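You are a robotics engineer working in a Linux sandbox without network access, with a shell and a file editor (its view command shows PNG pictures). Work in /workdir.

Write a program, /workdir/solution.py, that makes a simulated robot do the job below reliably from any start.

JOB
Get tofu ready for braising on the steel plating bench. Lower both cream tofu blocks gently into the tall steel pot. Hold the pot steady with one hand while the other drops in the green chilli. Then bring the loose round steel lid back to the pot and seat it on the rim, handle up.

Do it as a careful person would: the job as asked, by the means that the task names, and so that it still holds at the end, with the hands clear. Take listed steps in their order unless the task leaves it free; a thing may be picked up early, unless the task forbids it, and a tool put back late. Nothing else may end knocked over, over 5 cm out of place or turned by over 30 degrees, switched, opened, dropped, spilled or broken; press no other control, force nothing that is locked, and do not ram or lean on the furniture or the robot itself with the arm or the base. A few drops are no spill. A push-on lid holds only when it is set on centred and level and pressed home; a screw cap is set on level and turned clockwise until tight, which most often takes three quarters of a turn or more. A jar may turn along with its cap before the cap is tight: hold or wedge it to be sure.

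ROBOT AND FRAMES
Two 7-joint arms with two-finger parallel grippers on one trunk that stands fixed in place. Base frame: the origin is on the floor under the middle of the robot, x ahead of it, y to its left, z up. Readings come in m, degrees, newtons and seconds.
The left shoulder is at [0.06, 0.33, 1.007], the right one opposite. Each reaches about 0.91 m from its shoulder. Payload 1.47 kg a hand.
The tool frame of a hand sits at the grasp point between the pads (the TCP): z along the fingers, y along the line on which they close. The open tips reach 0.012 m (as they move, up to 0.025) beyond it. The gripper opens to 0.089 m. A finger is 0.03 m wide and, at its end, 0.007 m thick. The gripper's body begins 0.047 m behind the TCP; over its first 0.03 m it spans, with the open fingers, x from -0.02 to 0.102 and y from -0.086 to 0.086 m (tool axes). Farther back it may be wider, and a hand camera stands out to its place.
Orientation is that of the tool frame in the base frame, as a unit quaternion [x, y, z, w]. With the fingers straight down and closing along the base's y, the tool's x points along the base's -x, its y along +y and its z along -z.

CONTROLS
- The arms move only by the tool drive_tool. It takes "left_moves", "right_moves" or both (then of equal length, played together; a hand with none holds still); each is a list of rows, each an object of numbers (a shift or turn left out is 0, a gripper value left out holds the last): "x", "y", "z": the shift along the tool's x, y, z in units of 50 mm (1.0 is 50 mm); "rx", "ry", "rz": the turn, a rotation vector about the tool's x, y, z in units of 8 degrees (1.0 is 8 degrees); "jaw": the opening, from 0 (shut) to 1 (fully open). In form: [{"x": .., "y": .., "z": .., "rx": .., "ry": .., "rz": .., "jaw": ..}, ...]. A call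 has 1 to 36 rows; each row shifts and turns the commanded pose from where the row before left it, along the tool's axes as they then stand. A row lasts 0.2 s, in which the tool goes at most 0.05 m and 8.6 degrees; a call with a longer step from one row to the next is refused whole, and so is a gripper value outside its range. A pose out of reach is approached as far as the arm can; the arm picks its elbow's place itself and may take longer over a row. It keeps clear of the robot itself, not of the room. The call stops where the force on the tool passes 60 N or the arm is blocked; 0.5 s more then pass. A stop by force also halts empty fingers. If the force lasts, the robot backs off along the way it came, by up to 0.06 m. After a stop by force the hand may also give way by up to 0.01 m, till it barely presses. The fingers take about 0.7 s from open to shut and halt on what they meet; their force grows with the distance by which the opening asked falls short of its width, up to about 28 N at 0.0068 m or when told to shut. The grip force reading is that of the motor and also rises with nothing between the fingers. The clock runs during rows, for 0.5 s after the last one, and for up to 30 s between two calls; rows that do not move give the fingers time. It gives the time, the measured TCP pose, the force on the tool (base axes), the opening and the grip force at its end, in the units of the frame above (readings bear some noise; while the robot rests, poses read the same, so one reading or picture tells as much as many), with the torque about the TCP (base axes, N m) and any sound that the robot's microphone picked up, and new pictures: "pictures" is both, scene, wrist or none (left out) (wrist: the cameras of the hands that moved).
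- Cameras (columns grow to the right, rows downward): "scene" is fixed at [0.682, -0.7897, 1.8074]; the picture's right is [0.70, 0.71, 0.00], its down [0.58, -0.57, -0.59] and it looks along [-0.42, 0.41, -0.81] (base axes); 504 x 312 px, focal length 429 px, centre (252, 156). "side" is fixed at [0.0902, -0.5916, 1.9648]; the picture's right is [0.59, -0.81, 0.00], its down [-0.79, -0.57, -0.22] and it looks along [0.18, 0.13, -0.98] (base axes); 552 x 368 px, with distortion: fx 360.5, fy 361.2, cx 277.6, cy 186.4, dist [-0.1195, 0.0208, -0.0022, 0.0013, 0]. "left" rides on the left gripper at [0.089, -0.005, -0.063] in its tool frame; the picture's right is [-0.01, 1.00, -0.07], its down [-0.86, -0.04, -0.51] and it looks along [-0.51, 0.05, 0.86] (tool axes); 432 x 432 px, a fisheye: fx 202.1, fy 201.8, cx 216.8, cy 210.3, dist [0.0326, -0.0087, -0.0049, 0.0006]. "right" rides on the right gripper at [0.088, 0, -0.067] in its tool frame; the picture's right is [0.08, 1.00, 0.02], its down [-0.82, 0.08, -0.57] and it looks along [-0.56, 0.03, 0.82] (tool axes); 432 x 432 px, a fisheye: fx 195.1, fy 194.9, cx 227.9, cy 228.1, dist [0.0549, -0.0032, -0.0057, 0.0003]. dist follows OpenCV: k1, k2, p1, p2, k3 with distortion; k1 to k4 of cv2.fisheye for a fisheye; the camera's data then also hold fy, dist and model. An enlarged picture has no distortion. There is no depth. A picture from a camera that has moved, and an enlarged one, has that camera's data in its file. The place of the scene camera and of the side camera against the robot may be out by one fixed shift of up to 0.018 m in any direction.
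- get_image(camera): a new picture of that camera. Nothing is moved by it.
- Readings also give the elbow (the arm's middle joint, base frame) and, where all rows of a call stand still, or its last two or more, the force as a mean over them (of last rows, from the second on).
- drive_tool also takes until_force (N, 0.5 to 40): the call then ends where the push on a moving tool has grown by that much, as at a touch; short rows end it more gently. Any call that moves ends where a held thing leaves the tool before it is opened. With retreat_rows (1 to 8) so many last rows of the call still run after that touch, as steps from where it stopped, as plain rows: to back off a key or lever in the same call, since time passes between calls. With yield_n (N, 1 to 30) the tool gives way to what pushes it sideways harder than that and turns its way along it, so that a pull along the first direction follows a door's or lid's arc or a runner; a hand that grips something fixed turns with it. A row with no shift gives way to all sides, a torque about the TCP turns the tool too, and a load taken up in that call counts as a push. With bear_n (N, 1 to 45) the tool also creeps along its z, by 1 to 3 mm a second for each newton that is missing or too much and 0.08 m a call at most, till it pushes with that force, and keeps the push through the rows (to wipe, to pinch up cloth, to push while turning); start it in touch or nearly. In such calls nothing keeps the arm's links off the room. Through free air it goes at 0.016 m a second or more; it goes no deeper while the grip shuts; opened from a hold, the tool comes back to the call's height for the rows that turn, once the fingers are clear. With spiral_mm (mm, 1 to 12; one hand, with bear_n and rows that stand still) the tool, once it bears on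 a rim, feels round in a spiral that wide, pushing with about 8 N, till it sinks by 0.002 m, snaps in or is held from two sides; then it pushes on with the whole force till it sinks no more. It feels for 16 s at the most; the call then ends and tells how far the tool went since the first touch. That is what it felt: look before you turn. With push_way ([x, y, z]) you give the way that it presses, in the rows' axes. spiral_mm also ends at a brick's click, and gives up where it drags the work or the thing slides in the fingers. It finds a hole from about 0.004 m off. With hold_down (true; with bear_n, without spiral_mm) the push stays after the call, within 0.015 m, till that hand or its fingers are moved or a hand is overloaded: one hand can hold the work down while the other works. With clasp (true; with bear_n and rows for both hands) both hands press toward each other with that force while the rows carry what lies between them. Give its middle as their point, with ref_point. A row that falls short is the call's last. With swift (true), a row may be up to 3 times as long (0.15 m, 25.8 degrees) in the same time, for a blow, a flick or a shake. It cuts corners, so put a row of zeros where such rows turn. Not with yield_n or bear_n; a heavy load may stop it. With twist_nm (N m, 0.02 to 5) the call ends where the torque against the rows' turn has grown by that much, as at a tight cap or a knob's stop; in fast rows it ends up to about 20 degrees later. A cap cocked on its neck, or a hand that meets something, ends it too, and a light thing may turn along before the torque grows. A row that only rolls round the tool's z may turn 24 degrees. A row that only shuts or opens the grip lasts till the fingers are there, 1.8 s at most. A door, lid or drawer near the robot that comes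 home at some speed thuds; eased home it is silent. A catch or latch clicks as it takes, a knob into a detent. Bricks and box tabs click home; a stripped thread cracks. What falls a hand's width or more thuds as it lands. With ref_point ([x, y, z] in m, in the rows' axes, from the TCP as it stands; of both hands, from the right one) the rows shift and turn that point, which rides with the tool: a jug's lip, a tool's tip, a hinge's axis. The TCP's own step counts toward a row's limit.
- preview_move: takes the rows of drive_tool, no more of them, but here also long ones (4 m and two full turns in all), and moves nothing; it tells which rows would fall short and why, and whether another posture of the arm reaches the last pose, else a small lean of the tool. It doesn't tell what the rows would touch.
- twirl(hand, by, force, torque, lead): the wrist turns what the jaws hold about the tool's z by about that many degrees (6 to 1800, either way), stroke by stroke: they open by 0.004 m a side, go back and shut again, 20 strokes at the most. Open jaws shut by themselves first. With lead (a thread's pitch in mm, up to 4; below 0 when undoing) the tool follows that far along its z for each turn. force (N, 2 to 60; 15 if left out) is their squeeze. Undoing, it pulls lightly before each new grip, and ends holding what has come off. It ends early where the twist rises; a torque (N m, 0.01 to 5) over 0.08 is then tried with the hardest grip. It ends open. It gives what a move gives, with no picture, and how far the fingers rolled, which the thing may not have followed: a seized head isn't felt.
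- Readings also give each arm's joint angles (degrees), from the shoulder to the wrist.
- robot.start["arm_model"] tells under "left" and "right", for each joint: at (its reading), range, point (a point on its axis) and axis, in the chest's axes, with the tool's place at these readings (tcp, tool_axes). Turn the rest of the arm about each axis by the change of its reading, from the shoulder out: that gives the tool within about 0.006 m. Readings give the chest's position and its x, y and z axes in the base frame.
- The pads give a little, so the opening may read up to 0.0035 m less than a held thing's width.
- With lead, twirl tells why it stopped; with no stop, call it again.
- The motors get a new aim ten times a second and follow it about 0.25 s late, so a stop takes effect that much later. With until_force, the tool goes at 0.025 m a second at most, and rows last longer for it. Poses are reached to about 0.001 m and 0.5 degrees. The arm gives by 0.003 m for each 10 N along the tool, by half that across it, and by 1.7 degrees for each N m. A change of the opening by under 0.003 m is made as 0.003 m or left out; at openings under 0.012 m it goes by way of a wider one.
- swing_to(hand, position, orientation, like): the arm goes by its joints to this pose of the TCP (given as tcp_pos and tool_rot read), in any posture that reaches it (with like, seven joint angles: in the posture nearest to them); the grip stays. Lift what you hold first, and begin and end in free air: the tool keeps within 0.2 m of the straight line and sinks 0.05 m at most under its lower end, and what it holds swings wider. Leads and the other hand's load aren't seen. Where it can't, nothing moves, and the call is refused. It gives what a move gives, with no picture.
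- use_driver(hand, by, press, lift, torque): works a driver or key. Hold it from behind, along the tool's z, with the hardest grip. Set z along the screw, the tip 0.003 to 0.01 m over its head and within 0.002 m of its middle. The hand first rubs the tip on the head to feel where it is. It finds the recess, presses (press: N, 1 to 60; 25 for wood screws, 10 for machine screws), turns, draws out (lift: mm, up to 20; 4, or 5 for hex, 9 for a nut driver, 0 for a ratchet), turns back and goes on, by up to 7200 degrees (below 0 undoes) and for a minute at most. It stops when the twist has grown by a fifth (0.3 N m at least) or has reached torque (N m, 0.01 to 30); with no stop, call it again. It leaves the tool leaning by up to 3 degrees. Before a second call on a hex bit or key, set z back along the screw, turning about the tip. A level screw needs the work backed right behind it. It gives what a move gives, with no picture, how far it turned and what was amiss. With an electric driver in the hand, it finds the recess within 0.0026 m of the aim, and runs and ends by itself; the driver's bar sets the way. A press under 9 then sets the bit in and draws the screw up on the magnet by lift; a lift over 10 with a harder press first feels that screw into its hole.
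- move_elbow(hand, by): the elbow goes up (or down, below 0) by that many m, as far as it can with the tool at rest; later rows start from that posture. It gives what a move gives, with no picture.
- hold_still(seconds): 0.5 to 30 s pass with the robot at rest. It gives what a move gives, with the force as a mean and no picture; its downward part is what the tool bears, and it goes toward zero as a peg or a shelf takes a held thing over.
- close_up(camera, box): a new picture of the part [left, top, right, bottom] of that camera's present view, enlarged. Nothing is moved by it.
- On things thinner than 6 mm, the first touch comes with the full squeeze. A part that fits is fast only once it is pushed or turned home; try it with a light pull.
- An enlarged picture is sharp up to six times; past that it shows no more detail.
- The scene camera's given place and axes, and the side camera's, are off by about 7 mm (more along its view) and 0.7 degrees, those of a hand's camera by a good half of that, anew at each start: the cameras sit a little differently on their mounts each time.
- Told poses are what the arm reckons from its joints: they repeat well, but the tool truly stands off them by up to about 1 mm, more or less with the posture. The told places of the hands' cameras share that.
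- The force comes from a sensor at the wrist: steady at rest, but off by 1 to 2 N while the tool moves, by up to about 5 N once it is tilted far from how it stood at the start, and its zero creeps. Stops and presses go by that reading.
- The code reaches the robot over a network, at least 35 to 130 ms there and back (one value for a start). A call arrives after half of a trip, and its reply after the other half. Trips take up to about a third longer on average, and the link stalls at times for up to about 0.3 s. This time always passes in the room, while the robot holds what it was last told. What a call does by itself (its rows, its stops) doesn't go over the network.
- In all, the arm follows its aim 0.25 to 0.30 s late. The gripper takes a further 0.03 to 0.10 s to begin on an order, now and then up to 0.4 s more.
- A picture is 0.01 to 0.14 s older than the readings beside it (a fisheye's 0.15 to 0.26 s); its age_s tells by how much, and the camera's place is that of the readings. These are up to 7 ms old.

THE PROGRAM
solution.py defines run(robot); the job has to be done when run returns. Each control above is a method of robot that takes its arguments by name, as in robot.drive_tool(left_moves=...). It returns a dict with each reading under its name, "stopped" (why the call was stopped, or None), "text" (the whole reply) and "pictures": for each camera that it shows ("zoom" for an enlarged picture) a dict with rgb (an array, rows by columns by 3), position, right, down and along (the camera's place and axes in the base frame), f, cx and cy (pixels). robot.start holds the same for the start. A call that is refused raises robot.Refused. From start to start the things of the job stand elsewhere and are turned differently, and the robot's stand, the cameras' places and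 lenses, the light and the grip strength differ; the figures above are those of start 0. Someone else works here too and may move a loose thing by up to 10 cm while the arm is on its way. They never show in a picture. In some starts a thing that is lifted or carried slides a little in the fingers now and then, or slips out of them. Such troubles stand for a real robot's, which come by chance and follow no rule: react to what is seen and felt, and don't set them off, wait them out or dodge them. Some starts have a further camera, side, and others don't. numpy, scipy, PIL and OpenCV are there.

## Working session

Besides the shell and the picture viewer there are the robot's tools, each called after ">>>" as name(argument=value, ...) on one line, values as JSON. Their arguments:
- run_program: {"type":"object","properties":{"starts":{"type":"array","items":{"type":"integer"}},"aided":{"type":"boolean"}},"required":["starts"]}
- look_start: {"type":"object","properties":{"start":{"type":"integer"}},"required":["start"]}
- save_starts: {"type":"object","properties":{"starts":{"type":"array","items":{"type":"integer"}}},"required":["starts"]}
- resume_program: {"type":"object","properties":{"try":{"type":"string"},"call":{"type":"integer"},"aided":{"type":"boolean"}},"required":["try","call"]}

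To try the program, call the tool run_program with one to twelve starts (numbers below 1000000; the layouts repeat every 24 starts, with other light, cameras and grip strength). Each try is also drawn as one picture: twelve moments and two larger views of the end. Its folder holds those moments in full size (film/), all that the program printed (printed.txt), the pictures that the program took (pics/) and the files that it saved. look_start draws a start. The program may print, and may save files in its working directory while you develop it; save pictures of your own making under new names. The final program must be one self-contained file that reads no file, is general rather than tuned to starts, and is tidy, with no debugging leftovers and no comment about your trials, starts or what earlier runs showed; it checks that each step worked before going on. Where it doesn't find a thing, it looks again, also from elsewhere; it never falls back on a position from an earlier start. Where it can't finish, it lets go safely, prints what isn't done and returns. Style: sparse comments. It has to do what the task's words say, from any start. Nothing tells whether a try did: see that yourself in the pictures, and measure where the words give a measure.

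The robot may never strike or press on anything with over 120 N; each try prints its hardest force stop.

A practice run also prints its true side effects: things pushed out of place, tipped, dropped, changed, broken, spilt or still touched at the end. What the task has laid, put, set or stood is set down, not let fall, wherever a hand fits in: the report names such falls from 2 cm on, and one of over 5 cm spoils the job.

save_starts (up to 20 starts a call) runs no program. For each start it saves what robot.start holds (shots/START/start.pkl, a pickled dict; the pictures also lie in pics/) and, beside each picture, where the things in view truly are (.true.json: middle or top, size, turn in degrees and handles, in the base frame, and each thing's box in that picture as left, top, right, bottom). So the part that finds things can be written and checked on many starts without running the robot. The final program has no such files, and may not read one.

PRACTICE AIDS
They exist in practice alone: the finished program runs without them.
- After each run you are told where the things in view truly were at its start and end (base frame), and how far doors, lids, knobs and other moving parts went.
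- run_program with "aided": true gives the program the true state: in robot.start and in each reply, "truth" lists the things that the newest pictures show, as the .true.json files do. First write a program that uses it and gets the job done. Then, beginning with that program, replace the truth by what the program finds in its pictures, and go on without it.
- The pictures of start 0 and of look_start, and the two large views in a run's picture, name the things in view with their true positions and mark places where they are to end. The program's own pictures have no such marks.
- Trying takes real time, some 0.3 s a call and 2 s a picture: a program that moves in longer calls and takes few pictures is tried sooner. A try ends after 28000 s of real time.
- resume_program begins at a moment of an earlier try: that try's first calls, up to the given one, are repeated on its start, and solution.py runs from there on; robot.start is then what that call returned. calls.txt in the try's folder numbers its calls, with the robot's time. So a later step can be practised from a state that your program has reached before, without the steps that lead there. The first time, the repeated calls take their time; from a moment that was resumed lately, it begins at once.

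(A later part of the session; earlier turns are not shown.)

View /workdir/v/a.png

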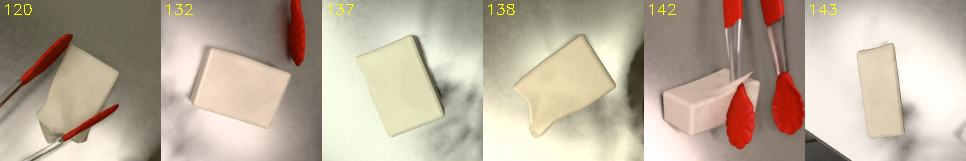

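```bash
cd /workdir && ls && wc -l src/*.py && cat src/72_tongs.py
```

```text
__pycache__
bak
cache
dev
pics
runs
shots
solution.py
src
start0
v
  142 src/10_base.py
  136 src/15_hand.py
  166 src/20_view.py
  207 src/30_things.py
  170 src/40_find.py
  229 src/50_arm.py
  235 src/60_room.py
  148 src/70_grips.py
   30 src/71_pot.py
  220 src/72_tongs.py
  156 src/74_tofu.py
  125 src/76_chilli.py
   45 src/78_lid.py
   16 src/90_run.py
 2025 total

# ---------------------------------------------------------------- a block that is caught on the tongs

def skewer(tongs, block):
    """Of the arm that lies deepest in the block: how deep, its side, and where along it the block begins and ends."""
    x = np.arange(0.05, Tongs.LENGTH + 0.001, 0.002)
    depths = {side: -block.distance(tongs.place(Tongs.arm(x, side))) for side in (1, -1)}
    side = max(depths, key=lambda s: depths[s].max())
    deepest = depths[side].max()
    return deepest, side, *x[depths[side] > min(deepest, 0) - 0.002][[0, -1]]


def tongs_grips(room, side, entry):
    x, tilt = choices(np.arange(0.095, min(entry - 0.02, 0.2), 0.006), [0, 10, 20, 30, 40])
    R = pointing_down(azimuth(Tongs.arm(0, side) - Tongs.arm(1, side)), tilt)
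    poses = fingertips(Tongs.arm(x, side) * [1, 1, 0] + np.outer(low_tips(tilt), UP), R, 0.004)
    return grips(room.near, room.tongs, poses, 10 * np.abs(x - 0.155) + np.abs(tilt - 10) / 40, 0.004, (0.018, 0.010))


def nudge_tongs(room, block):
    """Swings the tongs' tips a little away from a block that only touches them."""
    tongs, arm = room.tongs, room.near
    _, side, entry, _ = skewer(tongs, block)
    away = np.sign(Tongs.arm(entry, side)[1] - tongs.local(block.foot)[1])
    grip, = few(tongs_grips(room, side, entry), 1, "take the tongs")
    swung = tongs.pose @ frame(R=turn(away * 0.12 * UP)) @ inv(tongs.pose) @ grip.pose
    pick(room, tongs, grip)
    arm.move(raised(swung, 0.002), 0.004)
    let_go(arm, grip.opening)


def hinge_grips():
    """Poses in the tongs' frame that clamp both arms from the side, just ahead of the hinge."""
    way, up = choices([-90, -75, -60, -45, 45, 60, 75, 90], [1, -1])
    z, y = heading(way), np.outer(up, UP)
    return fingertips([0.05, 0, Tongs.MIDDLE] + 0.02 * z, np.stack([np.cross(y, z), y, z], -1), 0.018)


def stroke(hold, side, entry, end):
    """Stations of the fingers astride the arm, in the tongs' frame: two to get ready, five of the push and two beyond.

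    A block on the paddle is pushed off the tip. One farther up would catch on the paddle, and is pushed down instead.
    """
    start = carried(hold, tip_reach(0.004) * UP[None])[0, 0] - 0.002
    if entry < Tongs.SHAFT:
        x = np.r_[start, [max((entry + end) / 2, 0.185)] * 8]
        z, tilt = np.r_[0.045, np.linspace(0.045, -0.014, 6), -0.019, -0.023], 0
    else:
        x, z, tilt = np.r_[start, np.linspace(start, 0.29, 6), 0.311, 0.331], -0.01, 10
    R = pointing_down(azimuth(Tongs.arm(0, side) - Tongs.arm(1, side)), tilt)
    return fingertips(xyz(x, Tongs.arm(x, side)[:, 1], z), R, 0.01)


def above_bench(room, poses):
    lowest = carried(poses, hand_points(0.01)[:60])[..., 2].min(-1)
    return raised(poses, np.maximum(room.height + 0.004 - lowest, 0)[:, None])


def work_poses(room, block):
    """Poses of the tongs, tips down over the bench with room for the block to land, and what each costs."""
    tongs = room.tongs
    _, side, entry, _ = skewer(tongs, block)
    on_shaft = entry < Tongs.SHAFT
    pitched = frame(R=turn(np.outer(np.radians([40, 35] if on_shaft else [22, 16]), [0, 1, 0])))
    pitched = pitched @ frame(-Tongs.arm(Tongs.LENGTH, side) * [1, 1, 0])
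    lowest = carried(pitched, tongs.local(block.body()))[..., 2].min(1)
    pitched[:, 2, 3] += 0.002 if on_shaft else np.maximum(0.010, 0.003 - lowest)
    spots = room.spots(block.foot, 0.35, 0.03, [block, tongs])
    k, yaw, pitch = choices(np.arange(len(spots)), tongs.yaw + np.arange(-150, 151, 15), [0, 1])
    stands = frame(spots[k], turn(np.outer(np.radians(yaw), UP)))
    poses = stands @ pitched[pitch]
    below = carried(pitched[0], tongs.local(block.foot)[None]) * [1, 1, 0]
    places = below - xyz([0.01, 0.05], 0, 0) if on_shaft else xyz([0.07, 0.10], 0, 0)
    landing = room.free(carried(stands, places), [block]).min(1)
    passing = room.chilli.distance(carried(stands, xyz([0, -0.04, -0.08], 0, 0))).min(1)
    inside = carried(poses, xyz([0.12], 0, 0))[:, 0] @ room.bench.inward - room.bench.edge
    stretch = norm(poses[:, :3, 3] - room.far.chain.shoulder)
    return poses, (tight(landing, 0.04, 0.09) + tight(passing, 0.04, 0.075) + 80 * np.clip(0.05 - inside, 0, 0.08)
                   + tight(0.9 - stretch, 0, 0.25) + norm(spots[k] - block.foot) + np.abs(yaw - tongs.yaw) / 300 + 0.5 * pitch)


def plan_strip(room, block, grip):
    """Where both hands can work on the tongs: the cost, the near hand's pose there and its stroke, and the far hand's pose."""
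    near, far, tongs = room.near, room.far, room.tongs
    _, side, entry, end = skewer(tongs, block)
    hold = inv(tongs.pose) @ grip.pose
    way = stroke(hold, side, entry, end)
    load = tongs.local(np.vstack([tongs.body(), block.body()]))
    clamps = hinge_grips()
    apart = np.min([ArmShape(pose, 0.02, []).distance(carried(clamps, hand_points(gap))).min(1)
                    for pose, gap in [(hold, 0.04), (way[0], 0.02), (way[-1], 0.02)]], axis=0)
    clamps, crowding = clamps[apart > 0.002], tight(apart[apart > 0.002], 0.002, 0.02)
    poses, cost = work_poses(room, block)
    fixed = [thing for thing in room.things() if thing not in (block, tongs)]

    def clamp_costs(some, obstacles):
        options = (poses[some, None] @ clamps).reshape(-1, 4, 4)
        reach = norm(options[:, :3, 3] - 0.247 * options[:, :3, 2] - far.chain.shoulder)
        costs = in_turn(lambda i: np.where(reach[i] < 0.7, 0, np.inf),
                        lambda i: far.penalty(options[i], 0.04, obstacles, 0.02))(np.arange(len(options)))
        return costs.reshape(len(some), -1) + crowding

    found = ranked(cost, in_turn(lambda some: near.penalty(above_bench(room, poses[some] @ way[-1]), 0.03, fixed) / 2,
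                                 lambda some: near.penalty(poses[some] @ way[1], 0.03, fixed, 0) / 2,
                                 lambda some: near.penalty(poses[some] @ hold, 0.03, fixed, load=carried(inv(hold), load)),
                                 lambda some: clamp_costs(some, fixed).min(1, initial=np.inf)), 60)
    plans = []
    for total, best in itertools.islice(found, 12):
        start, path = poses[best] @ hold, above_bench(room, poses[best] @ way)
        costs = clamp_costs([best], fixed + [near.shape(pose, 0.02) for pose in (start, path[0], path[-1])])[0]
        if np.isfinite(costs.min()):
            plans.append((total + costs.min(), start, path, poses[best] @ clamps[costs.argmin()]))
        if len(plans) == 3:
            break
    return min(plans, key=lambda plan: plan[0], default=None)


def push_off(arm, path):
    """Pushes the block off the arm; False if it holds fast.

    The stroke is brisk, since tofu stretches under a slow push. Short jerks follow if a corner still clings.
    """
    def push():
        return (rest - arm.read("ft_force")) @ along

    along = unit((path[-1] - path[1])[:3, 3])
    rest = arm.read("ft_force")
    with contextlib.suppress(Trouble):
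        arm.move(path[0], 0.015)
        arm.move(path[1], 0.015)
        rest = arm.read("ft_force")
        for stations in [2, 3, 4, 5, 6], [6], [5, 7], [7], [6, 8], [8], [6, 8], [8]:
            with contextlib.suppress(Dropped):
                arm.follow(path[stations])
            if push() < (6 if along[2] < -0.6 else 2):
                return True
            if push() > 42:
                break
    for pose in straight(arm.pose, path[1], 0.008):
        if push() > 1:
            with contextlib.suppress(Trouble):
                arm.move(pose)
    return False


def regrip(arm, hold):
    """Takes the tongs' arm again at hold, coming from its tip or else from above."""
    for way_back in ([hold], [raised(arm.pose, 0.04), raised(hold, 0.04), raised(hold, -0.008)], [raised(hold, -0.02)]):
        with contextlib.suppress(Trouble):
            if not any(arm.feel(pose, 4) for pose in way_back):
                arm.jaw(0.0)
                if arm.grips_something():
                    return True
                arm.jaw(0.036)
    return False


def best_strip(room, block):
    _, side, entry, _ = skewer(room.tongs, block)
    plans = [(grip, plan_strip(room, block, grip)) for grip in itertools.islice(tongs_grips(room, side, entry), 3)]
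    return min(((grip.cost + plan[0], grip, *plan[1:]) for grip, plan in plans if plan), key=lambda plan: plan[0], default=None)


def make_way(room, block):
    """Slides the pot out of the way of the arm that reaches for the tongs."""
    pot = room.pot
    spots, cost = pot_spots(room)

    def hindrance(spot):
        room.pot = replace(pot, foot=spot)
        plan = best_strip(room, block)
        room.pot = pot
        return plan[0] / 10 if plan else np.inf

    (_, best), = few(ranked(cost, lambda some: [hindrance(spots[k]) for k in some], 4), 1, "free the block from the tongs")
    slide_pot(room, replace(pot, foot=spots[best]).pose)
    room.locate(pot)


def strip(room, block, grip, hold, path, clamp):
    """Slides a block off the tongs' arm while the other hand holds the hinge, and puts the tongs back."""
    near, far, tongs = room.near, room.far, room.tongs
    back = replace(grip, pose=room.homes[tongs] @ inv(tongs.pose) @ grip.pose)

    pick(room, tongs, grip)
    alone = near.held, near.load
    near.take(tongs, block)
    laden = near.held, near.load
    lift(near)
    near.travel(raised(hold, 0.035), step=0.015)
    near.move(hold, 0.006)
    near.check_grip()
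    far.travel(clamp @ frame(-0.06 * UP), gap=0.055)
    far.feel(clamp, 5)
    far.jaw(0.0)
    if not far.grips_something():
        raise Trouble("the fingers missed the tongs' hinge")
    near.leave()
    near.jaw(0.010)
    freed = push_off(near, path)
    if freed:
        block.foot = at_height(near.pose[:3, 3] + 0.08 * unit((path[-1] - path[1])[:3, 3]), room.height)
    near.jaw(0.036)
    if not regrip(near, hold):
        far.feel(raised(clamp, -0.05), 6)
        raise Trouble("the fingers missed the tongs")
    (near.held, near.load), near.origin = alone if freed else laden, back
    far.withdraw(0.055)
    lift(near)
    set_down(near, [back.pose], back.opening, 3)


def carry_tongs(room, target):
    options = heapq.merge(*[tongs_grips(room, side, Tongs.LENGTH) for side in (1, -1)], key=lambda grip: grip.cost)
    grip, = few(options, 1, "take the tongs")
    there = target @ inv(room.tongs.pose) @ grip.pose
    pick(room, room.tongs, grip)
    lift(room.near)
    set_down(room.near, [there], grip.opening, 3)
```

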